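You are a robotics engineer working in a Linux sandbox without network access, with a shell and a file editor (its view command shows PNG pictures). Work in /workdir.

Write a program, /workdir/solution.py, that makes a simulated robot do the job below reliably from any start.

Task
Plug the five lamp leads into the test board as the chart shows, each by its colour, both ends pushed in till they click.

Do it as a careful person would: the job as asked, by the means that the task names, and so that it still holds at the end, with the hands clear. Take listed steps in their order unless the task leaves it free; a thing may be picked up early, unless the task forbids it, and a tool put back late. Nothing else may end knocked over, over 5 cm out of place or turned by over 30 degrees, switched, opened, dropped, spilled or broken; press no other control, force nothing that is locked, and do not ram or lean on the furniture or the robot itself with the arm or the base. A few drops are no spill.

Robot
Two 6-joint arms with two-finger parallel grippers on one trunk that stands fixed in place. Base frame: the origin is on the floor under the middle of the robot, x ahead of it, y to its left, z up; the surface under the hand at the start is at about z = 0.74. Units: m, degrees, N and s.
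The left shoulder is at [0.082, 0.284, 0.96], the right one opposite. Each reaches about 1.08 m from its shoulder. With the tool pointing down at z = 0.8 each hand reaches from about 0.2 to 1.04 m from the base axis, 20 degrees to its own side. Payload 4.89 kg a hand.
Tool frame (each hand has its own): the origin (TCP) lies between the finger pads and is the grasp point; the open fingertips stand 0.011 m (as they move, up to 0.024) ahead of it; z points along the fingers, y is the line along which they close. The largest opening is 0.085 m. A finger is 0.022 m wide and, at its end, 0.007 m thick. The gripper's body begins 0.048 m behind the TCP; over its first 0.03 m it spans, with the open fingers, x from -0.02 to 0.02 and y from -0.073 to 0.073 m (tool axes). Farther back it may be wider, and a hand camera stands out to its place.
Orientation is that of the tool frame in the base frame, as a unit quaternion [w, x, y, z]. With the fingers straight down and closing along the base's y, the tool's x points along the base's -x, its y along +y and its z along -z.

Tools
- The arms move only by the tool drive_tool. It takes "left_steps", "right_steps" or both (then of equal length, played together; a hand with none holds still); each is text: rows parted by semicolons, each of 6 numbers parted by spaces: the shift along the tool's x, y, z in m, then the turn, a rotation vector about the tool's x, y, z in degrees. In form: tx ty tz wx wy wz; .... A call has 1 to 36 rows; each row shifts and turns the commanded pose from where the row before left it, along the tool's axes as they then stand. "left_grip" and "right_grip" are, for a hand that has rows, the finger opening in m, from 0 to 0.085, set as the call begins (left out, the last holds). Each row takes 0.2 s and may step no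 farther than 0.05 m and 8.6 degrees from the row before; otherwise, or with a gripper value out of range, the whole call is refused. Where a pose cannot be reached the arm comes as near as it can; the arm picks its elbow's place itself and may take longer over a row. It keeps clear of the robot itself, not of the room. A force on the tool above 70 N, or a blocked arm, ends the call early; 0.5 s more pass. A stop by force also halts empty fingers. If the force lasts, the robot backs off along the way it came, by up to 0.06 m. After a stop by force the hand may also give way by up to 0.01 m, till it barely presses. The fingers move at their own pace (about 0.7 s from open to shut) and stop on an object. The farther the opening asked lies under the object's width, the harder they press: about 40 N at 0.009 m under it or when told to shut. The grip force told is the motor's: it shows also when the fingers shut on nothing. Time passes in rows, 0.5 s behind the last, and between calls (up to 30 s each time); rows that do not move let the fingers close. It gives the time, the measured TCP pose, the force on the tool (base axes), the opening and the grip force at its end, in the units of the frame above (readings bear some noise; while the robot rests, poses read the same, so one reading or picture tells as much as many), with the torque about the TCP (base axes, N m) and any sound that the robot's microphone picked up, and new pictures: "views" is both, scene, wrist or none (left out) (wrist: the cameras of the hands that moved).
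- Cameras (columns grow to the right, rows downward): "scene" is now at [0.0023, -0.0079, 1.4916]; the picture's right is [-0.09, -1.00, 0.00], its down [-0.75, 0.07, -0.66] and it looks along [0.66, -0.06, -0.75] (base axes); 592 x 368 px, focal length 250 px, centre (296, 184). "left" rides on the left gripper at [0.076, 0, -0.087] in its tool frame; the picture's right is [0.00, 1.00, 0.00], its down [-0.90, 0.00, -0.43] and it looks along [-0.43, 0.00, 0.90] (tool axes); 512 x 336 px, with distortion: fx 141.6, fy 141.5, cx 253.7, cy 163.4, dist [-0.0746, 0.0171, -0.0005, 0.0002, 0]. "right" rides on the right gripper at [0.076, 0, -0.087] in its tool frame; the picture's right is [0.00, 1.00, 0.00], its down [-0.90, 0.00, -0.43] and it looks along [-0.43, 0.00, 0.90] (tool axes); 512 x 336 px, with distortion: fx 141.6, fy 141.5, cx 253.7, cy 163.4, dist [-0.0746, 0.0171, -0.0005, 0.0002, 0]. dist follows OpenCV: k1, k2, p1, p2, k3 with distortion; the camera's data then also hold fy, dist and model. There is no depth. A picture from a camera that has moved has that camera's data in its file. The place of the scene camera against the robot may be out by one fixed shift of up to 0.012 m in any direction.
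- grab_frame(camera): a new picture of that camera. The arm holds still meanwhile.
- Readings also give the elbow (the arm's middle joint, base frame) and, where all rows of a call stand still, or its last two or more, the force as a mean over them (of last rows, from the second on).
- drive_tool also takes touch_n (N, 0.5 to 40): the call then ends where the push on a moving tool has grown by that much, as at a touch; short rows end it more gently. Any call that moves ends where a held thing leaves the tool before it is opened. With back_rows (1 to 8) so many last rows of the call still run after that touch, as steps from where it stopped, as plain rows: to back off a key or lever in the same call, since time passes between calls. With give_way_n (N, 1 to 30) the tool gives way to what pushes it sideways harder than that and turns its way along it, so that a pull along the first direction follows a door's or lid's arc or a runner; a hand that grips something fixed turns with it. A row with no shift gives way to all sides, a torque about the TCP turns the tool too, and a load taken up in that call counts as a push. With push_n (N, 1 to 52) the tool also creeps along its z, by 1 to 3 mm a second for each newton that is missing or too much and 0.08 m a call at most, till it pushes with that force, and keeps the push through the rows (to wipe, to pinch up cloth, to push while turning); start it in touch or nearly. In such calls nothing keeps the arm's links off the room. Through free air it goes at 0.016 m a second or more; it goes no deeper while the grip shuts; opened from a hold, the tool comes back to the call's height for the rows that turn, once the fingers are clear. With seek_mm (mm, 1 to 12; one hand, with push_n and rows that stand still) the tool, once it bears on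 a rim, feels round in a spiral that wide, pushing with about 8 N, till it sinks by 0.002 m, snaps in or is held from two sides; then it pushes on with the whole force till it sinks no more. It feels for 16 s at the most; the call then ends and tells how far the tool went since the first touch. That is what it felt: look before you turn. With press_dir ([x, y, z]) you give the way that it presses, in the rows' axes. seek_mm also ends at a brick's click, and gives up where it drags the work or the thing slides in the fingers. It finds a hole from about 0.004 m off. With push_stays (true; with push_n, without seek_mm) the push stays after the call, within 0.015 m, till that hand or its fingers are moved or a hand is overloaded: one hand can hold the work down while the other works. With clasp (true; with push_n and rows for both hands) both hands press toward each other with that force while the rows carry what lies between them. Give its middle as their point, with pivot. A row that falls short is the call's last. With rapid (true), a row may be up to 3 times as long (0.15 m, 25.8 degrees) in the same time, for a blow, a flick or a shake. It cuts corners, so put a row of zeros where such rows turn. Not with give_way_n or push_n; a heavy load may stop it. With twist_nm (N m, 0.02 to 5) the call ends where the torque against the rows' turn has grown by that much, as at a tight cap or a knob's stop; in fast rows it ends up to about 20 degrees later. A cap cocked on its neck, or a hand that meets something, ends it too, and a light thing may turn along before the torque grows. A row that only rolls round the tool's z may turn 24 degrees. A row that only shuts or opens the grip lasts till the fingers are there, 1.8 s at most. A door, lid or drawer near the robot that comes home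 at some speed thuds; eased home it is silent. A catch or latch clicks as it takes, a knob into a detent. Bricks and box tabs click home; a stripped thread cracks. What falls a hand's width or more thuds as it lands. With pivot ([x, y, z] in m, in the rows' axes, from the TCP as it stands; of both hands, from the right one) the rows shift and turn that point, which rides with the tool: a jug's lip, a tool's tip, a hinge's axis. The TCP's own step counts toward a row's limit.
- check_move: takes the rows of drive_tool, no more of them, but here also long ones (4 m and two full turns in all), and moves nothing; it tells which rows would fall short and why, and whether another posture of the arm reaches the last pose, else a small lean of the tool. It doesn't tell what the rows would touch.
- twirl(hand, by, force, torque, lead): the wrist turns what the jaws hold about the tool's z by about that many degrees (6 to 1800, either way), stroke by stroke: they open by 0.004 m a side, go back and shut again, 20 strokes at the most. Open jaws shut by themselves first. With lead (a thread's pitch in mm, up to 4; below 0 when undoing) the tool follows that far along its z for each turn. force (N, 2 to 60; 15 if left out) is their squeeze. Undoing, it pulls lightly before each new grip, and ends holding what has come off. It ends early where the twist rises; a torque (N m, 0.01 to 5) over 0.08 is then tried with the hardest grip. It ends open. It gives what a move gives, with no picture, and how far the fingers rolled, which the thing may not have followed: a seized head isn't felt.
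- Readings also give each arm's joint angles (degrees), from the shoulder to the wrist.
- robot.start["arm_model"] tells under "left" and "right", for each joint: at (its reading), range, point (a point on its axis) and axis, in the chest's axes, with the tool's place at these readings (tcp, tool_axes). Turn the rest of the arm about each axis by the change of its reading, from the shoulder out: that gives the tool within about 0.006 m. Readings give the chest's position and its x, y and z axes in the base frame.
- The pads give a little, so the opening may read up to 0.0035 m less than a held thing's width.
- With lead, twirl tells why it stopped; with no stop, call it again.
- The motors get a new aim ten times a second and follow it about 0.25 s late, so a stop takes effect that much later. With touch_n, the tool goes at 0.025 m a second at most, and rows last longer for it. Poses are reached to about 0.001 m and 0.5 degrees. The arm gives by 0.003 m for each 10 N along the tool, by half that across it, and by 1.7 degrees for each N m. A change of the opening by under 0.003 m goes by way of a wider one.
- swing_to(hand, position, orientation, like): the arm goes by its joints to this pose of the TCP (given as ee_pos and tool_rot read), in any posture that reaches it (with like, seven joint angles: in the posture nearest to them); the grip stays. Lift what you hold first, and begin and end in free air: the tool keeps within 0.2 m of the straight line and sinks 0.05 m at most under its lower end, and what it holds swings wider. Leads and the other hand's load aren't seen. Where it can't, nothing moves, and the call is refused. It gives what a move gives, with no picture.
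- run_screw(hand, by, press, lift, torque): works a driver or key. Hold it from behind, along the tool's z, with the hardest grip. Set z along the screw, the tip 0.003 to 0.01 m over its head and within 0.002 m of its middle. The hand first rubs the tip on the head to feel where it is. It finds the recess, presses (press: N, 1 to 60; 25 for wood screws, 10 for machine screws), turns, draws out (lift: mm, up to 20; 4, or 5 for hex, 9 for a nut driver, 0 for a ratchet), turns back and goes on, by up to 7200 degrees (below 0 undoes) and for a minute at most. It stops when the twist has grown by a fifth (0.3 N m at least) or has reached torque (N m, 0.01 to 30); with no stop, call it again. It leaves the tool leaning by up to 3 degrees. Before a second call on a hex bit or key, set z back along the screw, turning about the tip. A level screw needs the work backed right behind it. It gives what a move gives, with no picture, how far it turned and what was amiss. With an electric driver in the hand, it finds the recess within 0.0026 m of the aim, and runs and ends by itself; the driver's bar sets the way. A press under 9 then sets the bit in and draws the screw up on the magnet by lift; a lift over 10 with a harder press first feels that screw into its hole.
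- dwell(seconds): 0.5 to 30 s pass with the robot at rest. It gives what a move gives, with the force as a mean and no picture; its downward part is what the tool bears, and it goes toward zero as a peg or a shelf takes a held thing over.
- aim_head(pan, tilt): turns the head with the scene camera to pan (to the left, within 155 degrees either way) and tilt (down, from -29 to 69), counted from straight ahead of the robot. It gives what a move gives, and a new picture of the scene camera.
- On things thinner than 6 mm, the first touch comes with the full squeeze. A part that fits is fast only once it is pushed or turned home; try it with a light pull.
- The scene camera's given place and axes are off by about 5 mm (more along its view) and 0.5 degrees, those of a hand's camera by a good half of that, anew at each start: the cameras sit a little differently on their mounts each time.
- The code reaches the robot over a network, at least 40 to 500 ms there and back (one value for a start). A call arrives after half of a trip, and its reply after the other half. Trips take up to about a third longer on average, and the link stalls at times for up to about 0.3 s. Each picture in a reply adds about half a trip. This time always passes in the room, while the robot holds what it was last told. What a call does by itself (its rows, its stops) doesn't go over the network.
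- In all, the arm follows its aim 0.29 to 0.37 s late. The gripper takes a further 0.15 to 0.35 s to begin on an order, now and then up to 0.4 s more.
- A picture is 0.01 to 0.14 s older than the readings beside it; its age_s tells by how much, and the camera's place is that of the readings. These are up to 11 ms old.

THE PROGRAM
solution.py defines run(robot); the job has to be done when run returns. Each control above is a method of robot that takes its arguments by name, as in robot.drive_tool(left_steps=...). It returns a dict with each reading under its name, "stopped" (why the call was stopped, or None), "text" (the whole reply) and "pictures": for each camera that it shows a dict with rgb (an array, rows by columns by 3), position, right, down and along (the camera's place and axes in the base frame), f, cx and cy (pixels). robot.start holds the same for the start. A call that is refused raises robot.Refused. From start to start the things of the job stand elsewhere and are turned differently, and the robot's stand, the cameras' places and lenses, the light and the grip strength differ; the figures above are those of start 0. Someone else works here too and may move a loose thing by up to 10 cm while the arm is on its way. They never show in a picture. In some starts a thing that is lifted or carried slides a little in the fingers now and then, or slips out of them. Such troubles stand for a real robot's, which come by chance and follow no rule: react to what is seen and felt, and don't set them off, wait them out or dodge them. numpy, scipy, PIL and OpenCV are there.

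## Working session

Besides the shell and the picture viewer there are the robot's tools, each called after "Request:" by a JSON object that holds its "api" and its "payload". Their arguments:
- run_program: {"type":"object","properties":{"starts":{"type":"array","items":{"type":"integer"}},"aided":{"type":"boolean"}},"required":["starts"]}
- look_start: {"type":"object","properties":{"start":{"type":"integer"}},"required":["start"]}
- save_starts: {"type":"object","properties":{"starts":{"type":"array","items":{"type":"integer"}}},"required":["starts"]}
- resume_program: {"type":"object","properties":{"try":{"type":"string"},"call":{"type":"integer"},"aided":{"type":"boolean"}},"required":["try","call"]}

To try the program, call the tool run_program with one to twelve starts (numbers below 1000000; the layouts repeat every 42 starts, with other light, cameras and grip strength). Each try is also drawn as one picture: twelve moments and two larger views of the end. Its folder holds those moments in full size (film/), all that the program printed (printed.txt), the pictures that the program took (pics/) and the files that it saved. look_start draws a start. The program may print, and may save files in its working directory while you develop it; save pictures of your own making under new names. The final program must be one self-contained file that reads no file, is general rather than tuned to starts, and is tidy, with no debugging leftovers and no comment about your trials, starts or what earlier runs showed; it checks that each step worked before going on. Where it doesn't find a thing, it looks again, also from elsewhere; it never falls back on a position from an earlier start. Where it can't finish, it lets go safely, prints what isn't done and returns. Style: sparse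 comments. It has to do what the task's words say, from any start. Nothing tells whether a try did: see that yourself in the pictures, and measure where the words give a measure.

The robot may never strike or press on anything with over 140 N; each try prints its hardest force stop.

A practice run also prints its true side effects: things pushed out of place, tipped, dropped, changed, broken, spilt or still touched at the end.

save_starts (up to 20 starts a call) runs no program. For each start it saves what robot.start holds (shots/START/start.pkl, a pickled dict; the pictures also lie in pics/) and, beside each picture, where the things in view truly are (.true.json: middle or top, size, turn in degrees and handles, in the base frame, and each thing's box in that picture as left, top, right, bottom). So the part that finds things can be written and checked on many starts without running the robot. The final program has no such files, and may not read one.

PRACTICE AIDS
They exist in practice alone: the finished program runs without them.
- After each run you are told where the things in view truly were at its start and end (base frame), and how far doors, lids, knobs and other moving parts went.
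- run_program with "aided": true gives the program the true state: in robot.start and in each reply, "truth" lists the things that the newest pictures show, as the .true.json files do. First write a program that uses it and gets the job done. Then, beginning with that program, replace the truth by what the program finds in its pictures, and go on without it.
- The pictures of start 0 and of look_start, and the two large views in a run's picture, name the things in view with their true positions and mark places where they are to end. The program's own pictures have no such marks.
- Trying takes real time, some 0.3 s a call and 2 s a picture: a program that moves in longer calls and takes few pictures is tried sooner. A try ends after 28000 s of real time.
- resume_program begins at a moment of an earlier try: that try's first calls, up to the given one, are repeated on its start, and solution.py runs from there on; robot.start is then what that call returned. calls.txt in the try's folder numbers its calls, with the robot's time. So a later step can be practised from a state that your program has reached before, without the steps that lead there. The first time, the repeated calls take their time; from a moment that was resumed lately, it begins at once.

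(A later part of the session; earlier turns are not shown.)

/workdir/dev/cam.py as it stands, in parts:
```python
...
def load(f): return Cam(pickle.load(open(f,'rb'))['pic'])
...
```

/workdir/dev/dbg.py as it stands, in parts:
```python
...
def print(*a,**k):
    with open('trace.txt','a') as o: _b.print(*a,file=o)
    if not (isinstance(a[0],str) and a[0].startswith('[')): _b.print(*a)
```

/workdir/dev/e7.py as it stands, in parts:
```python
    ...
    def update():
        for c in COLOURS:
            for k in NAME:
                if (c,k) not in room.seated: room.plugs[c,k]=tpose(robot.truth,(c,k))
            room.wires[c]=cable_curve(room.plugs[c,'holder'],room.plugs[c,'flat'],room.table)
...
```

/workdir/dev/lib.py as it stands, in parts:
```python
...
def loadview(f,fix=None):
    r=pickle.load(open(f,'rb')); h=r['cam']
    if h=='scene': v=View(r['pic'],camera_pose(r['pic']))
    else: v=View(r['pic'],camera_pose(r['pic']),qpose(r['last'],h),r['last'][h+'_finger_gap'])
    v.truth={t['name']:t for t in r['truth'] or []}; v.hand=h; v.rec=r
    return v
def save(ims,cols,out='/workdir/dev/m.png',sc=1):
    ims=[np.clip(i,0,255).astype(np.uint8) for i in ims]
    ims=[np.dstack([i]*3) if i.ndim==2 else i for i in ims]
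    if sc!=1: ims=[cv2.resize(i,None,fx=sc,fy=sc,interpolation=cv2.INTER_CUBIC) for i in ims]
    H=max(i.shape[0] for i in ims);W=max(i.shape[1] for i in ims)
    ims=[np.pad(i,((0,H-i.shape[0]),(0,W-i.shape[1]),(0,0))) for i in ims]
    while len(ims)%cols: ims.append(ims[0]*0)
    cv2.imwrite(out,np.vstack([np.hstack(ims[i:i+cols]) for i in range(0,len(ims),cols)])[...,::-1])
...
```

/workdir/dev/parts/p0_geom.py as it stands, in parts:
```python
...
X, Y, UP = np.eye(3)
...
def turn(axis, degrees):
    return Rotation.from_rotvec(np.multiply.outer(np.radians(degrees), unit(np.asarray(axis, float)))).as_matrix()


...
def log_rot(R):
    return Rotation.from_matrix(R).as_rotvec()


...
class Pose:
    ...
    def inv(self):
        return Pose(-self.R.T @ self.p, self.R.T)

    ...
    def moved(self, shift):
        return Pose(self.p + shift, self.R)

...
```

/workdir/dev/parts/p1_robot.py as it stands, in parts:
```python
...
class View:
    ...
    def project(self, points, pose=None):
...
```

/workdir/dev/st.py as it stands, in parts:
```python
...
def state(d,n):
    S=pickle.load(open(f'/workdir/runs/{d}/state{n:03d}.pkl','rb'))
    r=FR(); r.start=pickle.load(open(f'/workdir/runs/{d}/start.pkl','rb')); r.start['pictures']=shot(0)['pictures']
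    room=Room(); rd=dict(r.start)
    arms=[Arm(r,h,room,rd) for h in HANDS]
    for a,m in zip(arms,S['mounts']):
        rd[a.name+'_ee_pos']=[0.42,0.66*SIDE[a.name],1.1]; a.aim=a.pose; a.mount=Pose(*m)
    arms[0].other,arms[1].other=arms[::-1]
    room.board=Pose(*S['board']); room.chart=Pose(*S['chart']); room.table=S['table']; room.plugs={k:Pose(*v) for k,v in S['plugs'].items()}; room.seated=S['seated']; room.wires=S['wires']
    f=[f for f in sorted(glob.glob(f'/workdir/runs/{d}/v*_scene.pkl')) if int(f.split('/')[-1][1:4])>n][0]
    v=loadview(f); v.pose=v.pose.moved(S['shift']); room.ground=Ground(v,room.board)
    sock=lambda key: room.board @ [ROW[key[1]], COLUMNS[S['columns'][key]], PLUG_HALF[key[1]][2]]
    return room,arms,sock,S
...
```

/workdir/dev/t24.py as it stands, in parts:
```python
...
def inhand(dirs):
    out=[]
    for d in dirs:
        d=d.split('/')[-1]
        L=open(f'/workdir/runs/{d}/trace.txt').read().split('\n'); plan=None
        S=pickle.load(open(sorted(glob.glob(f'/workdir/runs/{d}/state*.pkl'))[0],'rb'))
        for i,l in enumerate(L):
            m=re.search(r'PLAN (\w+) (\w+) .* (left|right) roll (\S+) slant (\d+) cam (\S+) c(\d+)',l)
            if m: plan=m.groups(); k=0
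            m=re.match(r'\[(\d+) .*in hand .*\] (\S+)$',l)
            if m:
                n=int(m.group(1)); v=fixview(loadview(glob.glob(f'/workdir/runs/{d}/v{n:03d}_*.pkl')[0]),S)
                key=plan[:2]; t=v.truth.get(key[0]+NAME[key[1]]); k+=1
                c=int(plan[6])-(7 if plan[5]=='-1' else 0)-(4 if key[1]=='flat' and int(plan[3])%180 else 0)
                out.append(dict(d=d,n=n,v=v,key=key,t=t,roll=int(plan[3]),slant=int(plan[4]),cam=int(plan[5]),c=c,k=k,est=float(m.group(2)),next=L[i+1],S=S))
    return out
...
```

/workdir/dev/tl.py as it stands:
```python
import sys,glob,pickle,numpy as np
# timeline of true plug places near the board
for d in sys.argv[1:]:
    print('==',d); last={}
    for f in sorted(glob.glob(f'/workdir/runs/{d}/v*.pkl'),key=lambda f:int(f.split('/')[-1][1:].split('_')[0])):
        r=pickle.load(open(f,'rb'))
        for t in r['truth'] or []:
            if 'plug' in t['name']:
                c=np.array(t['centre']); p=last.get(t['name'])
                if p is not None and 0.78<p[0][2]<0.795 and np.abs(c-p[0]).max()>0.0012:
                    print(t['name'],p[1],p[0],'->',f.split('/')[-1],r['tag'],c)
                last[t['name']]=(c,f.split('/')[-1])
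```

```bash
cd /workdir/runs/015_start12; sed -n '127,133p' calls.txt | cut -c1-700; python - <<'E'
import pickle
r=pickle.load(open('v136_right.pkl','rb'))
print({k:v for k,v in r['last'].items() if k not in('truth','arm_model')})
E
cd ..; for s in 5 9 6 29; do echo == $s; cut -c1-170 015_start$s/trace.txt | grep -v -e hover -e ' gap ' -e "in hand" -e "push snap" | awk '/inspect/{c++; if ($NF<1.2 && $0 !~ /flat/ || $NF<0.3) next} {print}'; done
```

```text
127 452.9 s drive_tool
128 455.4 s drive_tool
129 458.7 s drive_tool
130 460.1 s drive_tool
131 462.7 s drive_tool
132 480.4 s drive_tool
133 482.9 s drive_tool
{'stopped': None, 'text': 'taken', 't': 487.3, 'left_ee_pos': [0.4226, 0.6607, 1.1002], 'left_tool_rot': [-0.002, 0.001, 1.0, -0.002], 'left_force': [0.1, -0.2, -0.1], 'left_ft_torque': [0.01, 0.02, 0.0], 'left_finger_gap': 0.0851, 'left_grip_force': 0.0, 'left_joint angles': [-51.5, -10.2, 0.0, 105.4, 95.0, 90.1, -51.6], 'left_elbow': [0.0205, 0.3555, 1.3789], 'right_ee_pos': [0.8451, -0.116, 0.8485], 'right_tool_rot': [-0.211, 0.744, -0.574, -0.269], 'right_force': [0.2, -0.1, -1.1], 'right_ft_torque': [-0.01, -0.02, 0.01], 'right_finger_gap': 0.0192, 'right_grip_force': 37.4, 'right_joint angles': [1.3, 57.9, 0.0, 52.0, 99.2, 51.2, -107.1], 'right_elbow': [0.4179, -0.4053, 1.1904], 'chest position': [-0.0001, 0.0001, 0.96], 'chest axes': [[1.0, 0.0, 0.0], [0.0, 1.0, 0.0], [0.0, 0.0, 1.0]], 'head pan, tilt': [1.7, 46.7], 'pictures': {'scene': {'position': array([0.0045, 0.0027, 1.4953]), 'right': array([ 0.0294, -0.9996,  0.    ]), 'down': array([-0.7278, -0.0214, -0.6854]), 'along': array([ 0.6851,  0.0202, -0.7282]), 'f': 241.5, 'cx': 296.0, 'cy': 184.0, 'age_s': 0.033, 'rgb': array([[[161, 158, 140],
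        [160, 158, 141],
        [162, 160, 143],
        ...,
        [123, 121, 105],
        [122, 120, 104],
        [121, 120, 104]],

       [[164, 161, 143],
        [162, 159, 141],
        [162, 160, 142],
        ...,
        [124, 121, 105],
        [124, 122, 105],
        [123, 120, 104]],

       [[161, 159, 141],
        [162, 160, 142],
        [161, 159, 141],
        ...,
        [124, 121, 104],
        [124, 121, 105],
        [124, 122, 106]],

       ...,

       [[188, 185, 184],
        [186, 184, 183],
        [182, 181, 180],
        ...,
        [157, 157, 159],
        [157, 157, 159],
        [155, 156, 157]],

       [[200, 195, 191],
        [195, 190, 188],
        [191, 188, 186],
        ...,
        [158, 158, 159],
        [157, 157, 158],
        [153, 154, 154]],

       [[101,  91,  82],
        [127, 119, 113],
        [181, 177, 172],
        ...,
        [159, 159, 159],
        [160, 160, 160],
        [158, 159, 160]]], shape=(368, 592, 3), dtype=uint8)}, 'right': {'position': array([ 0.4732, -0.1103,  1.1385]), 'right': array([8.e-04, 1.e+00, 5.e-04]), 'down': array([ 9.024e-01, -9.000e-04,  4.308e-01]), 'along': array([ 4.308e-01,  1.000e-04, -9.024e-01]), 'f': 141.6, 'cx': 253.7, 'cy': 163.4, 'fy': 141.5, 'dist': array([-0.0746,  0.0171, -0.0005,  0.0002,  0.    ]), 'model': 'radial', 'age_s': 0.024, 'rgb': array([[[ 75,  67,  58],
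        [ 72,  64,  53],
        [ 87,  77,  63],
        ...,
        [107,  97,  78],
        [106,  96,  78],
        [105,  95,  76]],

       [[ 79,  74,  65],
        [ 64,  58,  47],
        [ 79,  70,  57],
        ...,
        [106,  96,  78],
        [106,  96,  78],
        [106,  96,  78]],

       [[ 92,  89,  79],
        [ 70,  66,  56],
        [ 72,  65,  53],
        ...,
        [107,  97,  78],
        [107,  97,  79],
        [106,  97,  78]],

       ...,

       [[137, 132, 116],
        [141, 137, 123],
        [159, 157, 145],
        ...,
        [167, 168, 152],
        [168, 168, 153],
        [167, 168, 152]],

       [[145, 141, 127],
        [159, 157, 145],
        [184, 185, 175],
        ...,
        [166, 168, 152],
        [169, 170, 154],
        [168, 169, 153]],

       [[161, 158, 145],
        [180, 180, 170],
        [197, 199, 192],
        ...,
        [166, 167, 152],
        [168, 169, 154],
        [167, 167, 151]]], shape=(336, 512, 3), dtype=uint8)}, 'left': {'position': array([0.4815, 0.249 , 1.1339]), 'right': array([ 3.e-04,  1.e+00, -5.e-04]), 'down': array([ 9.024e-01, -1.000e-04,  4.309e-01]), 'along': array([ 4.309e-01, -5.000e-04, -9.024e-01]), 'f': 141.6, 'cx': 253.7, 'cy': 163.4, 'fy': 141.5, 'dist': array([-0.0746,  0.0171, -0.0005,  0.0002,  0.    ]), 'model': 'radial', 'age_s': 0.024, 'rgb': array([[[112,  95,  74],
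        [112,  96,  75],
        [110,  95,  75],
        ...,
        [112, 101,  81],
        [111, 100,  80],
        [111, 100,  80]],

       [[112,  94,  74],
        [112,  96,  75],
        [112,  96,  76],
        ...,
        [111, 100,  80],
        [112, 101,  81],
        [112, 101,  81]],

       [[112,  95,  75],
        [112,  95,  74],
        [113,  97,  76],
        ...,
        [110, 100,  79],
        [112, 101,  82],
        [111,  99,  81]],

       ...,

       [[158, 155, 138],
        [157, 154, 137],
        [156, 154, 136],
        ...,
        [222, 221, 214],
        [201, 200, 194],
        [177, 176, 171]],

       [[158, 155, 138],
        [158, 155, 138],
        [157, 154, 137],
        ...,
        [234, 233, 226],
        [228, 226, 220],
        [215, 214, 208]],

       [[157, 155, 138],
        [157, 155, 137],
        [157, 154, 137],
        ...,
        [234, 232, 225],
        [233, 232, 225],
        [231, 231, 223]]], shape=(336, 512, 3), dtype=uint8)}}, 'left_mean force': [0.17, 0.27, -0.14], 'right_mean force': [0.02, -0.39, -0.34], "left joints allow a turn about the tool's z of": [120.0, -220.0], "right joints allow a turn about the tool's z of": [280.0, -60.0], 'taken': '', 'the right tool went since the first touch': [-0.0019, -0.0021, -0.0006], 'heard': 'snap', 'stopped in row 2 (right hand)': 'it sank and bears again, or is held from two sides; the commanded pose is now the measured one', 'the left tool went since the first touch': [-0.0021, -0.0002, -0.0069], 'stopped in row 2 (left hand)': 'it sank and bears again, or is held from two sides; the commanded pose is now the measured one', 'stopped in row 3 (right hand)': "the force on the tool changed by as much as was asked; the commanded pose now lies on the row's line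, as far along as the tool got"}
== 5
[41 136 321 46] PLAN blue flat at [-0.018 -0.204 -0.032] [ 161.    1. -360.] err [-0.4 -0.5 -1.3] right roll 0 slant 45 cam 1 c4 lean -180 trail -90.0 SEAT
[65 205 469 55] PLAN blue holder at [ 0.002 -0.298 -0.031] [-123.   -2.    0.] err [ 0.4 -1.4 -0.6] right roll 0 slant 40 cam 1 c0 lean -75 trail None SEAT
Setback: the blue holder plug is not where it was.
[73 229 526 65] PLAN blue holder at [ 0.002 -0.323 -0.028] [-108.   11. -360.] err [ 0.1 -0.4 -1. ] right roll 0 slant 35 cam 1 c0 lean -75 trail None SEAT
[105 322 731 84] PLAN black flat at [-0.118  0.378 -0.032] [171.  -0.  -0.] err [-0.4 -0.2 -1. ] left roll 0 slant 35 cam 1 c0 lean -180 trail -120.0 SEAT
[133 400 964 97] PLAN black holder at [-0.075 -0.245 -0.028] [-134.   14. -360.] err [ 0.8 -0.4 -0.3] right roll 0 slant 40 cam 1 c0 lean -75 trail None SEAT
Setback: the right arm was stopped: stopped in row 4 (right hand): the force on the tool changed by as much as was asked; the commanded pose now lies on the row's line, a
[165 482 1135 122] PLAN black holder at [-0.071 -0.25  -0.028] [-133.    9. -360.] err [-0.5 -1.  -0. ] right roll -15 slant 35 cam 1 c6 lean -75 trail None SEAT
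Setback: the black holder plug slipped out of the fingers.
[199 561 1291 142] PLAN black holder at [-0.074 -0.237 -0.028] [-142.   10.   -0.] err [ 0.  -0.1 -0.9] right roll 0 slant 45 cam 1 c10 lean -75 trail None SEAT
[235 657 1503 158] PLAN green flat at [-0.103 -0.01   0.007] [132.  23. -20.] err [ 0.5  0.5 -1.1] left roll 0 slant 50 cam 1 c0 lean -180 trail 100.0 SEAT
Setback: no way to take the green lead.
[279 778 1790 181] PLAN green holder at [-0.249  0.137 -0.035] [-179.   -2.   -0.] err [-15.7  -0.3  -5.8] left roll 0 slant 55 cam -1 c13 lean 75 trail None SEAT
Setback: the grip on the green holder plug is 0 mm wide.
[296 826 1880 192] PLAN green holder at [-0.258  0.144 -0.029] [166. -13.  -0.] err [-25.4  -5.3 -12.7] left roll 0 slant 50 cam 1 c0 lean 75 trail None SEAT
Setback: the grip on the green holder plug is 0 mm wide.
[309 861 1945 196] PLAN yellow flat at [-0.047  0.248 -0.033] [-170.    0. -360.] err [ 0.  -0.4 -1.1] left roll 0 slant 45 cam 1 c0 lean -180 trail 100.0 SEAT
[333 921 2082 202] PLAN yellow holder at [-0.029  0.309 -0.028] [126.   9.   0.] err [ 0.3  0.5 -0. ] left roll 0 slant 40 cam 1 c0 lean 75 trail None SEAT
[355 987 2212 207] PLAN red flat at [-0.109 -0.277 -0.032] [ 176.    2. -360.] err [-0.3  0.5 -0.8] right roll 0 slant 35 cam 1 c0 lean -180 trail -110.0 SEAT
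[379 1050 2347 211] PLAN red holder at [-0.058 -0.189 -0.021] [-130.   40. -360.] err [ 0.5 -0.4  0.2] right roll -15 slant 35 cam -1 c7 lean 150 trail None SEAT
Setback: the green holder plug was not found.
Setback: the green holder plug was not found.
[539 1479 2934 280] PLAN green holder at [-0.259  0.151 -0.03 ] [156.  -7.  -0.] err [-26.6  -9.4 -13.4] left roll 0 slant 45 cam 1 c0 lean -165 trail None SEAT
Setback: the green holder plug is not where it was.
Setback: the green holder plug was not found.
Setback: no way to take the green lead.
CAP; seated 9
real 3140 cpu 313
== 9
[40 134 319 45] PLAN blue flat at [-0.137 -0.292 -0.033] [-175.    1.   -0.] err [ 0.  -0.  -0.6] right roll 0 slant 35 cam 1 c0 lean -180 trail -100.0 SEAT
[64 206 489 54] PLAN blue holder at [ 0.014 -0.29  -0.031] [-123.   -1.    0.] err [ 0.9 -0.3 -0.3] right roll 0 slant 40 cam 1 c0 lean -60 trail None SEAT
[86 276 641 62] PLAN black flat at [-0.166  0.164 -0.033] [-158.    1. -360.] err [ 0.1  0.3 -0.8] left roll 0 slant 55 cam 1 c0 lean -180 trail -110.0 SEAT
[112 355 833 70] PLAN black holder at [-0.058 -0.243 -0.028] [-134.   16.   -0.] err [ 1.3  0.7 -0.9] right roll 0 slant 35 cam 1 c0 lean -60 trail None SEAT
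[134 426 992 77] PLAN green flat at [-0.13   0.285 -0.033] [-164.    1.   -0.] err [ 0.1 -0.2 -0.7] left roll 0 slant 35 cam 1 c0 lean -180 trail 100.0 SEAT
Setback: the green flat plug slipped out of the fingers.
[148 461 1054 83] PLAN green flat at [-0.13   0.284 -0.032] [-163.    1. -358.] err [-0.4  0.3 -1.3] left roll 0 slant 30 cam 1 c0 lean -180 trail 100.0 SEAT
[174 535 1236 93] PLAN green holder at [ 0.045  0.242 -0.027] [101.  17.   0.] err [ 1.2  0.3 -0.3] left roll 0 slant 40 cam 1 c0 lean 75 trail None SEAT
[196 606 1388 99] PLAN yellow flat at [-0.045  0.257 -0.033] [-163.    0. -360.] err [ 1.1  0.2 -0.8] left roll 0 slant 35 cam 1 c0 lean -180 trail 100.0 SEAT
[220 670 1536 104] PLAN yellow holder at [-0.076  0.316 -0.031] [145.   1.   0.] err [ 1.2  0.9 -1.2] left roll 0 slant 40 cam 1 c0 lean 75 trail None SEAT
[242 736 1695 109] PLAN red flat at [-0.135 -0.379 -0.033] [-164.    0.   -0.] err [ 0.2 -0.3 -0.1] right roll 0 slant 35 cam 1 c0 lean -180 trail -110.0 SEAT
[266 803 1859 113] PLAN red holder at [-0.086 -0.187 -0.022] [-128.   34. -360.] err [ 0.1 -0.  -0.5] right roll -15 slant 35 cam -1 c7 lean 120 trail None SEAT
[292 904 2106 117] inspect ('blue', 'holder') [0.4429 0.5695 0.3648] 2.122
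[294 910 2116 118] inspect ('blue', 'holder') [0.4429 0.5695 0.3648] 2.122
[296 914 2123 119] inspect ('green', 'holder') [0.5841 0.3801 0.4406 0.2551] 1.639
[298 918 2129 119] inspect ('green', 'holder') [0.5841 0.3801 0.4406 0.2551] 1.639
[300 920 2134 120] inspect ('green', 'holder') [0.5841 0.3801 0.4406 0.2551] 1.639
The green holder plug is not home.
[302 929 2146 122] PLAN green holder at [0.06  0.    0.012] [-105.   90. -180.] err [ 1.  -0.3 -1.2] right roll 0 slant 35 cam 1 c2 lean -60 trail None SEAT
[307 960 2236 122] push None [-0.0006  0.0011  0.0016] [0.5, -4.4, 6.7] None
[308 962 2244 122] push None [-0.0005  0.0009 -0.0024] [-8.5, -8.0, 34.4] None
[310 966 2256 122] snag [ 0.0117 -0.0201  0.0325] [0.1, 0.3, 0.3] : the force on the tool changed by as muc
[322 1012 2343 125] inspect ('blue', 'holder') [0.4422 0.574  0.5224] 1.625
[324 1019 2354 126] inspect ('blue', 'holder') [0.4422 0.574  0.5224] 1.625
[326 1022 2362 127] inspect ('yellow', 'holder') [0.6131 0.5253 0.5301 0.2164 0.1192] 1.761
[328 1026 2368 128] inspect ('yellow', 'holder') [0.6131 0.5253 0.5301 0.2164 0.1192] 1.761
[330 1029 2375 128] inspect ('yellow', 'holder') [0.6146 0.5288 0.523  0.1982 0.1134 0.6129] 1.491
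The yellow holder plug is not home.
[332 1038 2389 129] PLAN yellow holder at [0.06  0.06  0.012] [-105.   90. -180.] err [ 0.1  0.1 -1.2] right roll 0 slant 35 cam 1 c2 lean -45 trail None SEAT
[337 1069 2477 129] push None [ 0.0008 -0.0007  0.0003] [-1.0, 2.7, 6.1] None
[338 1072 2485 129] push None [ 0.0014 -0.0009 -0.0027] [-5.3, 2.7, 34.7] None
Setback: the yellow holder plug did not click in.
[340 1076 2497 129] snag [ 0.0179 -0.0169  0.0315] [0.7, 0.1, -0.4] : the force on the tool changed by as muc
[351 1106 2562 135] PLAN yellow holder at [0.059 0.061 0.014] [-36.  21.   0.] err [-6.6 -0.3 -1.8] left roll 0 slant 35 cam -1 c7 lean 60 trail None SEAT
Setback: the yellow holder plug is not where it was.
Setback: the yellow holder plug was not found.
Setback: the yellow holder plug was not found.
Setback: the yellow holder plug was not found.
Setback: the yellow holder plug was not found.
CAP; seated 9
real 3395 cpu 253
== 6
[39 129 312 45] PLAN blue flat at [-0.102 -0.251 -0.032] [-179.    1. -360.] err [ 0.   0.3 -1.5] right roll 0 slant 35 cam 1 c0 lean -180 trail -100.0 SEAT
[63 201 472 54] PLAN blue holder at [-0.012 -0.291 -0.03 ] [-123.   -1.    0.] err [-0.4 -0.5  0.2] right roll 0 slant 35 cam 1 c0 lean -45 trail None SEAT
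[85 273 630 64] PLAN black flat at [-0.06   0.324 -0.032] [175.   2.  -0.] err [ 0.3  0.5 -0.6] left roll 0 slant 35 cam 1 c4 lean -180 trail -110.0 SEAT
[111 356 821 73] PLAN black holder at [-0.07  -0.239 -0.028] [-139.   17. -360.] err [ 1.5 -0.3 -0.8] right roll 0 slant 35 cam 1 c0 lean -45 trail None SEAT
[133 431 999 80] PLAN green flat at [-0.124  0.367 -0.033] [ 160.    1. -360.] err [-0.3 -0.  -0.4] left roll 0 slant 35 cam 1 c0 lean -180 trail 100.0 SEAT
[157 502 1172 89] PLAN green holder at [-0.017  0.242 -0.028] [128.  12.  -0.] err [-0.2  0.1 -0.9] left roll 0 slant 35 cam 1 c0 lean 60 trail None SEAT
[179 579 1347 95] PLAN yellow flat at [-0.147  0.159 -0.033] [ 177.    0. -360.] err [-0. -0. -1.] left roll 0 slant 55 cam 1 c0 lean -180 trail 90.0 SEAT
[203 653 1516 100] PLAN yellow holder at [-0.002  0.325 -0.028] [124.   7.   0.] err [-0.2 -0.5 -0.7] left roll 0 slant 35 cam 1 c0 lean 60 trail None SEAT
[217 707 1654 101] push None [0.     0.0022 0.0022] [-0.2, 1.0, 0.8]  it sank and bears again, or is held from
[220 714 1668 101] snag [0.0117 0.0227 0.0308] [-1.2, -0.3, 0.2]  the force on the tool changed by as much
[229 740 1723 105] PLAN red flat at [-0.156 -0.176 -0.033] [154.   1.  -0.] err [-0.  -0.9 -0.6] right roll 0 slant 50 cam 1 c14 lean -180 trail 110.0 SEAT
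[255 820 1910 110] PLAN red holder at [-0.118  0.197 -0.024] [132.  28.   0.] err [ 0.7  0.6 -0.5] left roll 0 slant 40 cam 1 c0 lean 45 trail None SEAT
Setback: the red holder plug slipped out of the fingers.
[267 855 1970 114] PLAN red holder at [-0.111  0.191 -0.021] [136.  39.   0.] err [ 0.1 -0.  -1.2] left roll 0 slant 35 cam 1 c0 lean 45 trail None SEAT
[292 949 2163 118] inspect ('green', 'holder') [0.5874 0.3244 0.4959] 1.396
[294 958 2178 119] inspect ('green', 'holder') [0.5874 0.3244 0.4959] 1.396
[296 960 2184 120] inspect ('green', 'holder') [0.5874 0.3244 0.4959] 1.396
The green holder plug is not home.
[296 960 2184 121] inspect ('yellow', 'flat') [0.0048 0.     0.0817 0.5026] 0.314
[301 980 2216 122] PLAN green holder at [0.06  0.    0.012] [-120.   90. -180.] err [ 0.9 -0.5 -1. ] right roll 0 slant 35 cam 1 c2 lean -30 trail None SEAT
[306 1013 2322 123] push None [0.0006 0.0001 0.0018] [-1.5, 0.2, 8.9] None
[307 1015 2332 123] push None [ 0.001  -0.0004 -0.0027] [-4.3, -0.5, 35.3] None
Setback: the green holder plug did not click in.
[309 1020 2346 123] snag [ 0.0202 -0.0113  0.0326] [-1.3, 0.2, 0.6] : the force on the tool changed by as muc
[322 1064 2415 130] PLAN green holder at [ 0.06  -0.004  0.022] [92. 54.  0.] err [-6.6  0.2  9.3] right roll 30 slant 35 cam -1 c7 lean -30 trail None SEAT
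Setback: the grip on the green holder plug is 10 mm wide.
Setback: the green holder plug was not found.
Setback: the green holder plug was not found.
Setback: the green holder plug was not found.
CAP; seated 9
real 3208 cpu 245
== 29
[40 124 288 46] PLAN blue flat at [-0.168 -0.336 -0.033] [-164.    1. -360.] err [-0.2 -0.  -0.7] right roll 0 slant 35 cam 1 c0 lean -180 trail -90.0 SEAT
[64 189 439 56] PLAN blue holder at [ 0.018 -0.306 -0.025] [-100.   22. -360.] err [-0.  -0.4 -0.8] right roll 0 slant 35 cam 1 c0 lean -45 trail None SEAT
[86 260 596 65] PLAN black flat at [-0.181  0.292 -0.033] [-177.    0.   -0.] err [ 0.   0.2 -1.5] left roll 0 slant 35 cam 1 c0 lean -180 trail -110.0 SEAT
[110 332 763 74] PLAN black holder at [-0.09  -0.233 -0.027] [-144.   15. -360.] err [-0.1 -1.3 -0.6] right roll 0 slant 40 cam 1 c0 lean -60 trail None SEAT
Setback: the black holder plug is not where it was.
[118 354 804 83] PLAN black holder at [-0.091 -0.242 -0.027] [-141.   16. -360.] err [ 0.6 -0.5 -0.5] right roll 0 slant 35 cam 1 c0 lean -60 trail None SEAT
[140 424 960 90] PLAN green flat at [-0.104  0.295 -0.033] [-127.    0. -360.] err [-0.1  0.4 -1.1] left roll 0 slant 35 cam 1 c0 lean -180 trail 90.0 SEAT
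[164 491 1114 98] PLAN green holder at [-0.03   0.264 -0.028] [127.  14.   0.] err [ 0.4  0.3 -0.3] left roll 0 slant 35 cam 1 c0 lean 30 trail None SEAT
[190 572 1300 108] PLAN yellow holder at [ 0.191  0.264 -0.03 ] [14. -0.  0.] err [ 0.3  0.1 -0.4] left roll 0 slant 75 cam 1 c0 lean 160 trail 160.181 MOVE [ 0.17  0.3  
[214 648 1476 113] PLAN yellow flat at [-0.089  0.399 -0.033] [158.   0.  -0.] err [-0.  -0.  -0.2] left roll 0 slant 35 cam 1 c0 lean -180 trail 100.0 SEAT
[238 710 1618 118] PLAN yellow holder at [ 0.007  0.299 -0.027] [130.  16.  -0.] err [-0.3  0.9 -0.4] left roll 0 slant 35 cam 1 c0 lean 30 trail None SEAT
[260 774 1764 123] PLAN red flat at [-0.081 -0.317 -0.033] [ 179.    1. -360.] err [-0.2  0.3 -1.2] right roll 0 slant 35 cam 1 c0 lean -180 trail -110.0 SEAT
[284 838 1915 128] PLAN red holder at [-0.079 -0.193 -0.021] [-118.   36.   -0.] err [ 0.2  0.1 -1.1] right roll 0 slant 40 cam 1 c0 lean -15 trail None SEAT
[309 935 2120 132] inspect ('blue', 'holder') [0.3409 0.5403 0.5269] 1.889
[311 941 2131 133] inspect ('blue', 'holder') [0.3409 0.5403 0.5269] 1.889
[313 945 2137 134] inspect ('blue', 'holder') [0.3243 0.5362 0.5251 0.5581] 1.205
The blue holder plug is not home.
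[315 952 2148 136] PLAN blue holder at [ 0.06  -0.06   0.012] [ 135.   90. -180.] err [ 0.6  0.7 -1.1] right roll 0 slant 35 cam 1 c2 lean -15 trail None SEAT
[320 984 2211 136] push None [ 0.0011 -0.0008  0.0013] [-3.0, 5.2, 8.9] None
[321 986 2216 136] push None [ 0.002  -0.0009 -0.0026] [-6.0, 4.1, 35.5] None
Setback: the blue holder plug did not click in.
[323 990 2221 136] snag [ 0.0224 -0.0061  0.0326] [-0.2, 0.5, 0.7] : the force on the tool changed by as muc
[335 1026 2284 144] PLAN blue holder at [ 0.059 -0.063  0.011] [-112.    8. -360.] err [-5.3  0.2 -8.7] right roll 0 slant 35 cam 1 c0 lean -15 trail None SEAT
Setback: the blue holder plug is not where it was.
Setback: the blue holder plug was not found.
[405 1223 2591 186] PLAN blue holder at [ 0.059 -0.062  0.011] [-112.    6.   -0.] err [-5.  -0.2 -8.4] right roll 0 slant 40 cam 1 c0 lean -15 trail None SEAT
[419 1282 2739 187] push None [ 0.0046 -0.0025 -0.0026] [2.2, 5.0, 7.2] None
[420 1285 2743 187] push None [ 0.0048 -0.0026 -0.0029] [-3.2, 3.3, 34.7] None
[424 1308 2797 187] push None [ 0.0033  0.0002 -0.0026] [-3.7, -2.9, 8.8] None
[425 1310 2803 187] push None [ 0.0037  0.0003 -0.0027] [-10.4, -4.3, 37.1] None
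[431 1336 2860 187] push None [-0.0011 -0.0068 -0.0015] [4.3, -0.4, 5.9] None
[432 1339 2866 187] push None [-0.0012 -0.0068 -0.0017] [-1.1, -1.2, 34.9] None
[436 1362 2931 188] push None [-0.     -0.0031 -0.0034] [-4.7, -4.1, 10.6] None
[437 1364 2936 188] push None [ 0.0003 -0.0032 -0.0037] [-8.5, -4.9, 34.7] None
Setback: the blue holder plug did not click in.
[452 1412 3033 190] PLAN blue holder at [-0.033 -0.322 -0.03 ] [89.  0. -0.] err [0.3 0.1 0.5] right roll 0 slant 30 cam 1 c0 lean -15 trail None SEAT
[479 1516 3167 194] inspect ('blue', 'flat') [-0.0629 -0.0413  0.1184] 5.488
[481 1525 3175 195] inspect ('blue', 'flat') [-0.0629 -0.0413  0.1184 -0.04  ] 5.488
[483 1530 3182 196] inspect ('blue', 'flat') [-0.0629 -0.0413  0.1184 -0.04   -0.054 ] 5.488
The blue flat plug is not home.
[489 1546 3204 202] PLAN blue flat at [ 0.057 -0.187 -0.027] [ 180.   29. -360.] err [-0.5 -0.4 -0.2] right roll 0 slant 45 cam 1 c12 lean -180 trail None SEAT
Setback: the blue flat plug is held askew.
[508 1601 3307 206] PLAN blue flat at [-0.046 -0.229 -0.023] [-155.   23.  -11.] err [-3.9  0.4 -5.3] right roll 0 slant 30 cam 1 c0 lean -180 trail None SEAT
Setback: the blue flat plug is not where it was.
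[516 1622 3341 210] PLAN blue flat at [-0.043 -0.224 -0.023] [-159.   43. -360.] err [ 0.2 -2.4 -1. ] right roll 0 slant 35 cam 1 c0 lean -180 trail None SEAT
All five leads are plugged in.
real 3463 cpu 216
```

```bash
cd /workdir/dev; python tl.py $(cd ../runs; ls -d 015_*) | cut -c1-170 | head -70; python - <<'E'
import glob,pickle
for d in sorted(glob.glob('/workdir/runs/015_*')):
    last={}
    for f in sorted(glob.glob(d+'/v*.pkl')):
        r=pickle.load(open(f,'rb'))
        for t in r['truth'] or []:
            if 'holder plug' in t['name']: last[t['name']]=t
    print(d[-7:],[(k[:3],round(t['centre'][2]*1000-780),t.get('tilt'),round(t['foot_top_z'][0]*1000-780),round(t['foot_top_z'][1]*1000-780)) for k,t in last.items()])
E
```

```text
== 015_start1
yellow banded flat plug v305_left.pkl [0.736 0.039 0.788] -> v313_left.pkl inspect [0.736 0.041 0.788]
== 015_start12
black holder plug v427_scene.pkl [ 0.84  -0.1    0.788] -> v440_left.pkl inspect [ 0.84  -0.1    0.786]
== 015_start14
== 015_start19
== 015_start2
== 015_start29
blue holder plug v407_right.pkl [ 0.64  -0.14   0.786] -> v416_right.pkl blue_holder [ 0.637 -0.139  0.834]
blue banded flat plug v428_right.pkl [ 0.536 -0.2    0.787] -> v448_scene.pkl scene [ 0.558 -0.224  0.797]
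== 015_start39
== 015_start40
== 015_start41
yellow banded flat plug v113_left.pkl [0.607 0.042 0.788] -> v120_scene.pkl scene [0.584 0.058 0.788]
yellow banded flat plug v206_left.pkl [0.584 0.058 0.788] -> v219_left.pkl yellow_flat [0.637 0.141 0.827]
== 015_start5
green banded flat plug v237_left.pkl [ 0.675 -0.087  0.786] -> v250_left.pkl green_flat [ 0.736 -0.023  0.823]
blue banded flat plug v237_left.pkl [ 0.736 -0.2    0.787] -> v250_left.pkl green_flat [ 0.749 -0.179  0.796]
black banded flat plug v237_left.pkl [ 0.736 -0.14   0.787] -> v250_left.pkl green_flat [ 0.736 -0.138  0.789]
== 015_start6
== 015_start9
yellow holder plug v444_left.pkl [ 0.79  -0.07   0.786] -> v447_right.pkl locate_yellow_holder [ 0.79  -0.069  0.788]
yellow banded flat plug v444_left.pkl [ 0.686 -0.01   0.787] -> v447_right.pkl locate_yellow_holder [ 0.686 -0.002  0.792]
yellow banded flat plug v538_left.pkl [ 0.686 -0.002  0.792] -> v540_left.pkl locate_yellow_holder [0.687 0.    0.793]
_start1 [('red', 7, 1, -11, 25), ('yel', 6, 0, -12, 24), ('gre', 6, 0, -12, 24), ('blu', 7, 3, -12, 25), ('bla', 7, 3, -12, 26)]
start12 [('red', 7, 3, -12, 25), ('yel', 6, 2, -12, 25), ('gre', 6, 0, -12, 24), ('blu', 7, 2, -12, 25), ('bla', 6, 0, -12, 24)]
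start14 [('red', 6, 2, -12, 25), ('yel', 6, 2, -12, 25), ('gre', 6, 0, -12, 24), ('blu', 7, 2, -12, 25), ('bla', 7, 5, -11, 26)]
start19 [('red', 7, 3, -11, 26), ('yel', 6, 0, -12, 24), ('gre', 6, 2, -12, 25), ('blu', 6, 0, -12, 24), ('bla', 7, 3, -12, 25)]
_start2 [('red', 6, 1, -12, 24), ('yel', 6, 2, -12, 25), ('gre', 8, 3, -11, 26), ('blu', 7, 3, -11, 26), ('bla', 8, 4, -11, 26)]
start29 [('red', 6, 2, -12, 25), ('yel', 6, 1, -12, 24), ('gre', 6, 1, -12, 24), ('blu', 6, 1, -12, 24), ('bla', 6, 2, -12, 25)]
start39 [('red', 6, 1, -12, 24), ('yel', 6, 2, -12, 25), ('gre', 6, 2, -12, 25), ('blu', 6, 2, -12, 25), ('bla', 7, 3, -12, 25)]
start40 [('red', 7, 3, -11, 26), ('yel', 6, 1, -12, 25), ('gre', 7, 4, -12, 26), ('blu', 6, 2, -12, 25), ('bla', 6, 0, -12, 24)]
start41 [('red', 6, 2, -12, 25), ('yel', 6, 1, -12, 24), ('gre', 6, 0, -12, 24), ('blu', 6, 2, -12, 25), ('bla', 6, 2, -12, 25)]
_start5 [('red', 6, 1, -12, 24), ('yel', 6, 3, -12, 25), ('gre', -57, 52, -79, -36), ('blu', 7, 3, -11, 26), ('bla', 8, 3, -11, 26)]
_start6 [('red', 7, 3, -12, 25), ('yel', 7, 3, -11, 26), ('gre', 7, 3, -12, 26), ('blu', 6, 2, -12, 25), ('bla', 6, 0, -12, 24)]
_start9 [('red', 7, 2, -12, 25), ('yel', 8, 3, -11, 26), ('gre', 7, 3, -12, 25), ('blu', 7, 3, -12, 25), ('bla', 7, 3, -12, 25)]
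```

```bash
cd /workdir/dev; for s in 5 41 2; do ls ../runs/015_start$s/*scene.pkl | sed 's/.*v\([0-9]*\)_.*/\1/' | tr '\n' ' '; echo; done; cat > sc.py <<'E'
from lib import *
# sc.py cols run:n,n  (wide scene crops)
ims=[]
for a in sys.argv[2:]:
    d,ns=a.split(':')
    S=pickle.load(open(sorted(glob.glob(f'/workdir/runs/{d}/state*.pkl'))[0],'rb'))
    fs=sorted(glob.glob(f'/workdir/runs/{d}/v*_scene.pkl')); N=[int(f.split('/')[-1][1:].split('_')[0]) for f in fs]
    for n in ns.split(','):
        k=min([i for i in range(len(N)) if N[i]>=int(n)]+[len(N)-1]); v=loadview(fs[k]); c=v.project(S['board'][0]).astype(int)
        im=cv2.resize(np.pad(v.rgb,((200,200),(200,200),(0,0)))[c[1]+200-50:c[1]+200+75,c[0]+200-140:c[0]+200+140],None,fx=2.4,fy=2.4,interpolation=cv2.INTER_CUBIC)
        im=np.clip(im,0,255).astype(np.uint8); cv2.putText(im,d[4:]+' %d'%N[k],(4,16),0,0.5,(255,0,255),2); ims.append(im)
save(ims,int(sys.argv[1]))
E
python sc.py 2 015_start5:90,125,215,255 015_start41:80,118 015_start2:87,115
```

```text
003 024 037 061 069 091 127 141 175 217 257 271 288 305 329 351 375 397 464 531 543 608 
003 022 036 060 082 092 120 128 150 174 196 226 248 272 
003 022 035 059 090 116 142 189 219 243 290 300 322 337 361 
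```

View /workdir/dev/m.png

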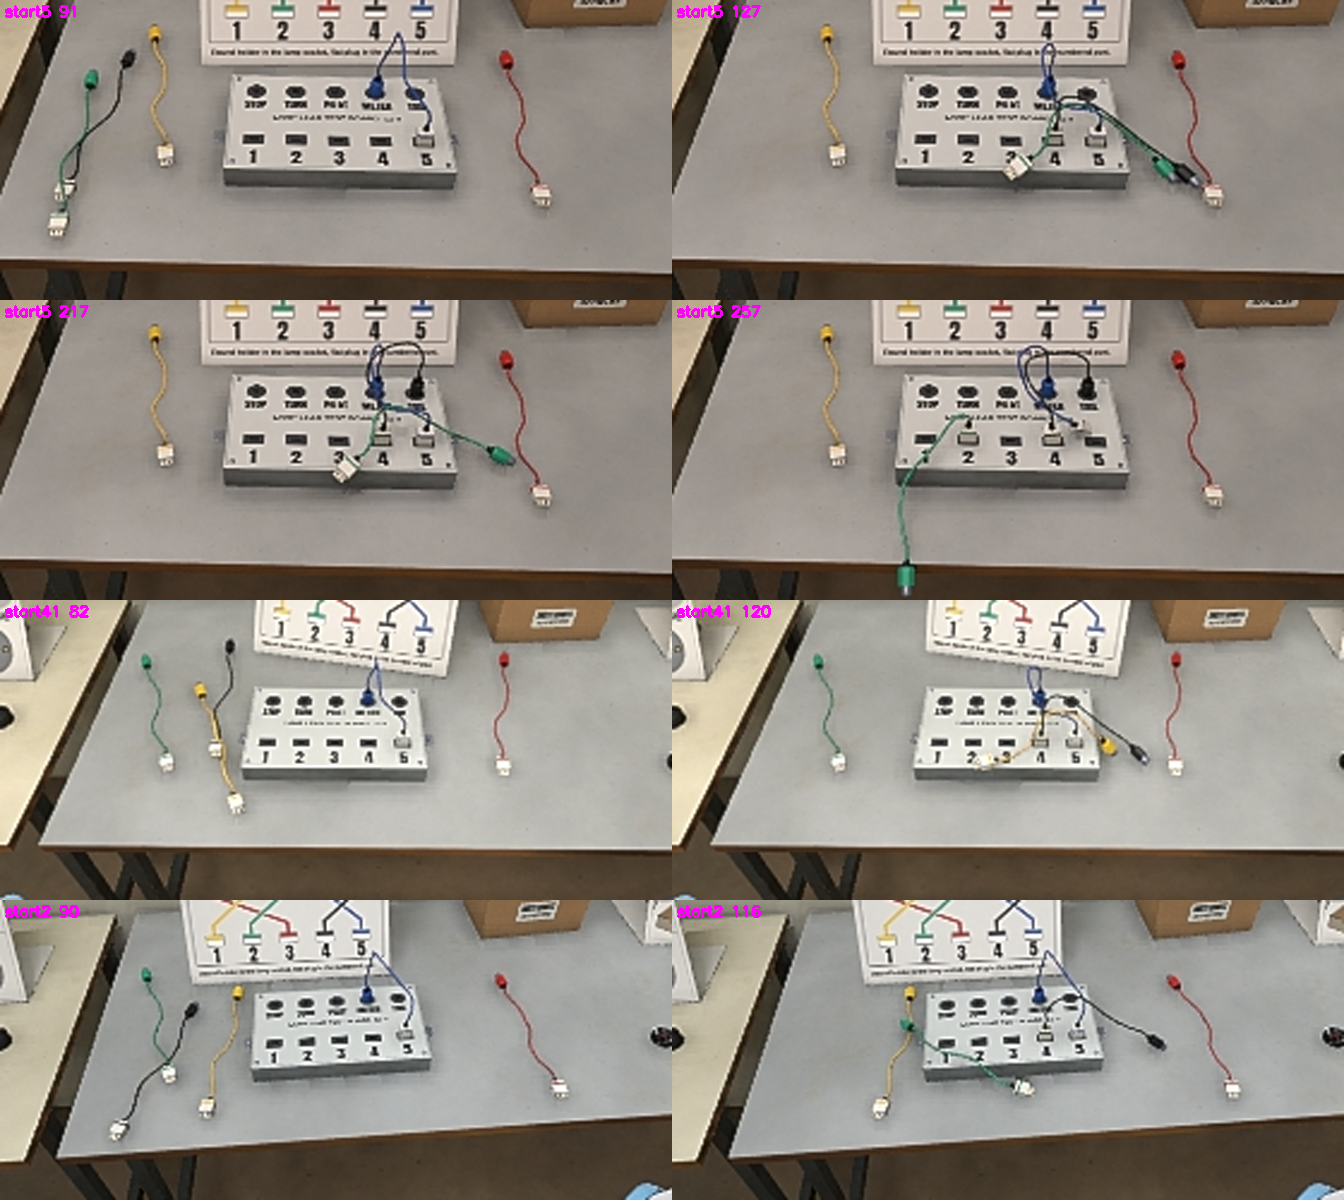

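```bash
cd /workdir/dev; sed -n '75,80p' ../runs/015_start14/log.txt | cut -c1-330; cat > x1.py <<'E'
np.set_printoptions(precision=4,suppress=True,linewidth=200)
def run(robot):
    h='right'; R=dict(robot.start)
    def pose():
        w,x,y,z=R[h+'_tool_rot']; return Pose(R[h+'_ee_pos'],Rotation.from_quat([x,y,z,w]).as_matrix())
    aim=[pose()]; S=np.array([0.640,-0.040,0.78])
    def show(tag,r):
        R.update(r); print(tag,'p',(pose().p-S)*1000,'slant %.1f'%np.degrees(np.arccos(-pose().R[2,2])),'F',r.get(h+'_mean force') or r[h+'_force'],'T',r[h+'_ft_torque'],r.get('heard'),(r['stopped'] or '')[28:70],r[h+'_finger_gap'])
    def truth():
        r=robot.grab_frame(camera=h); print('   ',[(t['centre'],t.get('tilt')) for t in r['truth'] if t['name']=='blue holder plug'])
    def drive(tag,path,**o):
        rows=[a.inv()@b for a,b in zip([aim[0]]+path,path)]
        r=robot.drive_tool(**{h+'_steps':"; ".join(" ".join(f"{v:.6f}" for v in (*q.p,*np.degrees(log_rot(q.R)))) for q in rows)},**o); show(tag,r)
        aim[0]=pose() if r['stopped'] else path[-1]; return r
    def seek(n=20,w=5):
        r=robot.drive_tool(**{h+'_steps':'0 0 0 0 0 0; 0 0 0 0 0 0'},push_n=n,seek_mm=w,press_dir=[float(v) for v in pose().R.T@-UP]); show('seek',r); aim[0]=pose(); return r
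    def rocked(P,a):
        T=turn(P.R[:,1],a); return Pose(S+T@(P.p-S),T@P.R)
    seek(); truth(); P=aim[0]
    for a0,a1 in ((0,4),(4,8),(8,12)):
        r=drive('rock %d'%a1,[rocked(P,a).moved(-0.0055*UP) for a in (a0,(a0+a1)/2,a1,a1,a1)]); truth()
        if r.get('heard'): break
    drive('relax',[pose()]*3); truth()
    for rep in range(2):
        P=aim[0]
        for k in range(1,12):
            r=drive('pull %d'%k,[P.moved(0.001*k*UP)]*4); 
            if k in (2,4,6,8,11): truth()
            if k>5 and abs(r[h+'_mean force'][2])<0.7: break
        drive('up',[P.moved(0.016*UP)]*3)
        seek(); truth()
E
cat parts/p0_geom.py x1.py > ../solution.py
```

```text
75 blue_holder grab_frame {'camera': 'right'}
76 blue_holder drive_tool {'touch_n': 10} right rows 4 t 257.7 [0.6557, -0.0555, 0.8327] F [-0.2, -0.5, -1.2] gap 0.0191/28.3 J [8.1, 49.1, 0.0, 69.5, 85.2, 53.8, -137.9]  
77 blue_holder drive_tool {'touch_n': 10} right rows 4 t 259.5 [0.6556, -0.0553, 0.8224] F [-0.2, -0.8, -0.1] gap 0.0191/29.2 J [8.1, 49.8, 0.0, 69.8, 86.2, 53.8, -137.9]  
78 blue_holder drive_tool {'press_dir': [0.7380275281519281, -9.23764327873677e-18, 0.6747706037535683], 'push_n': 20, 'seek_mm': 5} right rows 2 t 270.2 [0.6597, -0.0573, 0.8094] F [-1.3, -0.8, 1.5] gap 0.0191/29.0 J [7.3, 54.4, 0.0, 64.3, 78.0, 52.0, -141.4] stopped in row 2 (right hand): it sank and bears again, or is held fr
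79 blue_holder drive_tool {'press_dir': [0.7380275281519281, -9.23764327873677e-18, 0.6747706037535683], 'push_n': 35} right rows 8 t 272.8 [0.6602, -0.0579, 0.8086] F [-4.5, -1.5, 34.6] gap 0.0191/29.1 J [7.1, 55.3, 0.0, 63.2, 76.3, 51.3, -142.6]  
80 blue_holder drive_tool {'right_grip': 0.027} right rows 3 t 275.6 [0.66, -0.0577, 0.8088] F [-0.3, 0.0, 0.4] gap 0.027/0.0 J [7.1, 55.0, 0.0, 63.5, 76.6, 51.4, -142.4]  
```

Request:
{"api": "resume_program", "payload": {"try": "015_start14", "call": 77, "aided": true}}

```text
start 14: the program ran to its end; ended at 354 s after 37 calls; force stops 0; side effects: lamp lead blue holder is still touched; lamp lead blue is still touched; picture: runs/016_start14/film.png
truly, at the start (base frame, m): red lamp lead middle [0.638, -0.207, 0.744]; red holder plug middle [0.784, -0.244, 0.75], turned -104.0 degrees; red banded flat plug middle [0.492, -0.171, 0.747], turned -104.0 degrees; yellow lamp lead middle [0.55, 0.215, 0.744]; yellow holder plug middle [0.699, 0.242, 0.75], turned -80.0 degrees; yellow banded flat plug middle [0.403, 0.189, 0.747], turned -80.0 degrees; green lamp lead middle [0.579, 0.424, 0.744]; green holder plug middle [0.728, 0.405, 0.75], turned -97.0 degrees; green banded flat plug middle [0.43, 0.443, 0.747], turned -97.0 degrees; blue lamp lead middle [0.576, -0.148, 0.747]; blue holder plug middle [0.725, -0.136, 0.75], turned -89.0 degrees; blue banded flat plug middle [0.424, -0.139, 0.747], turned -89.0 degrees; black lamp lead middle [0.583, 0.346, 0.744]; black holder plug middle [0.732, 0.323, 0.75], turned -99.0 degrees; black banded flat plug middle [0.435, 0.37, 0.747], turned -99.0 degrees; wiring chart middle [0.876, 0.078, 0.873], turned -88.0 degrees
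truly, at the end (base frame, m): red lamp lead middle [0.637, -0.211, 0.744]; red holder plug middle [0.784, -0.244, 0.75], turned -101.0 degrees; red banded flat plug middle [0.492, -0.171, 0.747], turned -106.0 degrees; yellow lamp lead middle [0.55, 0.215, 0.744]; yellow holder plug middle [0.699, 0.242, 0.75], turned -80.0 degrees; yellow banded flat plug middle [0.403, 0.189, 0.747], turned -80.0 degrees; green lamp lead middle [0.579, 0.424, 0.744]; green holder plug middle [0.728, 0.405, 0.75], turned -97.0 degrees; green banded flat plug middle [0.43, 0.443, 0.747], turned -97.0 degrees; blue lamp lead middle [0.598, -0.074, 0.871]; blue holder plug middle [0.629, -0.041, 0.798], turned -24.0 degrees; blue banded flat plug middle [0.536, -0.1, 0.788], turned -90.0 degrees; black lamp lead middle [0.583, 0.346, 0.744]; black holder plug middle [0.732, 0.323, 0.75], turned -99.0 degrees; black banded flat plug middle [0.435, 0.37, 0.747], turned -99.0 degrees; wiring chart middle [0.876, 0.078, 0.873], turned -88.0 degrees
57, -3.51, 19.32] T [0.25, 0.13, -0.07] None  0.0027
    [([0.639, -0.04, 0.797], 10)]
rock 8 p [ 12.6 -17.2  54.4] slant 40.1 F [5.54, -2.6, 20.94] T [0.31, 0.16, -0.05] None  0.0027
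    [([0.638, -0.038, 0.797], 6)]
rock 12 p [ 10.4 -14.5  55.9] slant 35.9 F [4.59, -2.6, 22.92] T [0.29, 0.12, -0.06] None  0.0027
    [([0.637, -0.037, 0.798], 3)]
relax p [ 10.1 -14.1  56.2] slant 36.3 F [1.3, -0.29, 13.3] T [0.21, 0.19, -0.01] None  0.003
    [([0.636, -0.037, 0.798], 2)]
pull 1 p [  9.5 -14.3  56.5] slant 36.3 F [1.2, 0.31, 10.71] T [0.21, 0.15, -0.04] None  0.003
pull 2 p [  9.6 -14.6  56.9] slant 36.2 F [0.82, 0.48, 8.87] T [0.16, 0.17, -0.03] None  0.003
    [([0.636, -0.037, 0.798], 2)]
pull 3 p [  9.6 -14.6  56.9] slant 36.2 F [0.63, 0.85, 8.46] T [0.17, 0.14, -0.05] None  0.003
pull 4 p [  8.9 -14.3  57.7] slant 36.2 F [0.46, 0.29, 6.18] T [0.15, 0.12, 0.01] None  0.003
    [([0.636, -0.037, 0.798], 1)]
pull 5 p [  8.8 -14.4  58.2] slant 36.0 F [0.36, 0.56, 4.42] T [0.08, 0.04, 0.03] None  0.003
pull 6 p [  8.1 -13.7  58.5] slant 36.0 F [0.38, 0.19, 3.49] T [0.11, 0.05, -0.04] None  0.003
    [([0.635, -0.037, 0.798], 1)]
pull 7 p [  7.5 -13.   59.4] slant 36.0 F [-0.03, 0.15, 1.66] T [0.03, -0.04, 0.01] None  0.003
pull 8 p [  8.6 -13.3  59.7] slant 35.9 F [0.36, 0.17, 0.69] T [-0.03, 0.02, -0.04] None  0.0028
    [([0.635, -0.04, 0.798], 5)]
up p [  7.5 -13.2  67.5] slant 35.9 F [0.19, -0.15, -0.1] T [-0.01, -0.01, -0.02] None  0.0028
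seek p [  3.8 -11.8  58.7] slant 36.2 F [0.86, -0.22, 7.62] T [0.11, 0.06, -0.03] None  0.0028
    [([0.633, -0.039, 0.799], 12)]
pull 1 p [  3.5 -12.8  59. ] slant 36.0 F [0.04, 0.18, 7.44] T [0.09, 0.04, -0.02] None  0.0032
pull 2 p [  2.8 -12.5  59. ] slant 36.0 F [-0.48, 0.37, 5.51] T [0.09, 0.03, 0.01] None  0.0032
    [([0.632, -0.039, 0.799], 11)]
pull 3 p [  2.8 -12.5  59. ] slant 36.0 F [-0.35, 0.35, 5.48] T [0.09, 0.05, 0.02] None  0.0032
pull 4 p [  2.9 -12.2  59.2] slant 36.0 F [-0.72, 0.38, 3.18] T [0.05, 0.04, -0.01] None  0.0028
    [([0.632, -0.039, 0.799], 11)]
pull 5 p [  3.  -12.   59.6] slant 35.8 F [0.34, 0.07, 1.46] T [0.02, 0.01, 0.03] None  0.0028
pull 6 p [  2.1 -12.2  60.6] slant 35.7 F [-0.01, -0.27, -0.25] T [0.04, 0.01, 0.0] None  0.0028
    [([0.629, -0.04, 0.799], 10)]
up p [  2.  -12.3  71.4] slant 35.7 F [0.09, 0.12, -0.07] T [-0.02, 0.0, -0.05] None  0.0028
seek p [  0.5 -16.2  57.8] slant 36.2 F [0.3, -0.58, 7.31] T [0.18, 0.1, -0.02] None  0.0028
    [([0.629, -0.041, 0.798], 5)]
```

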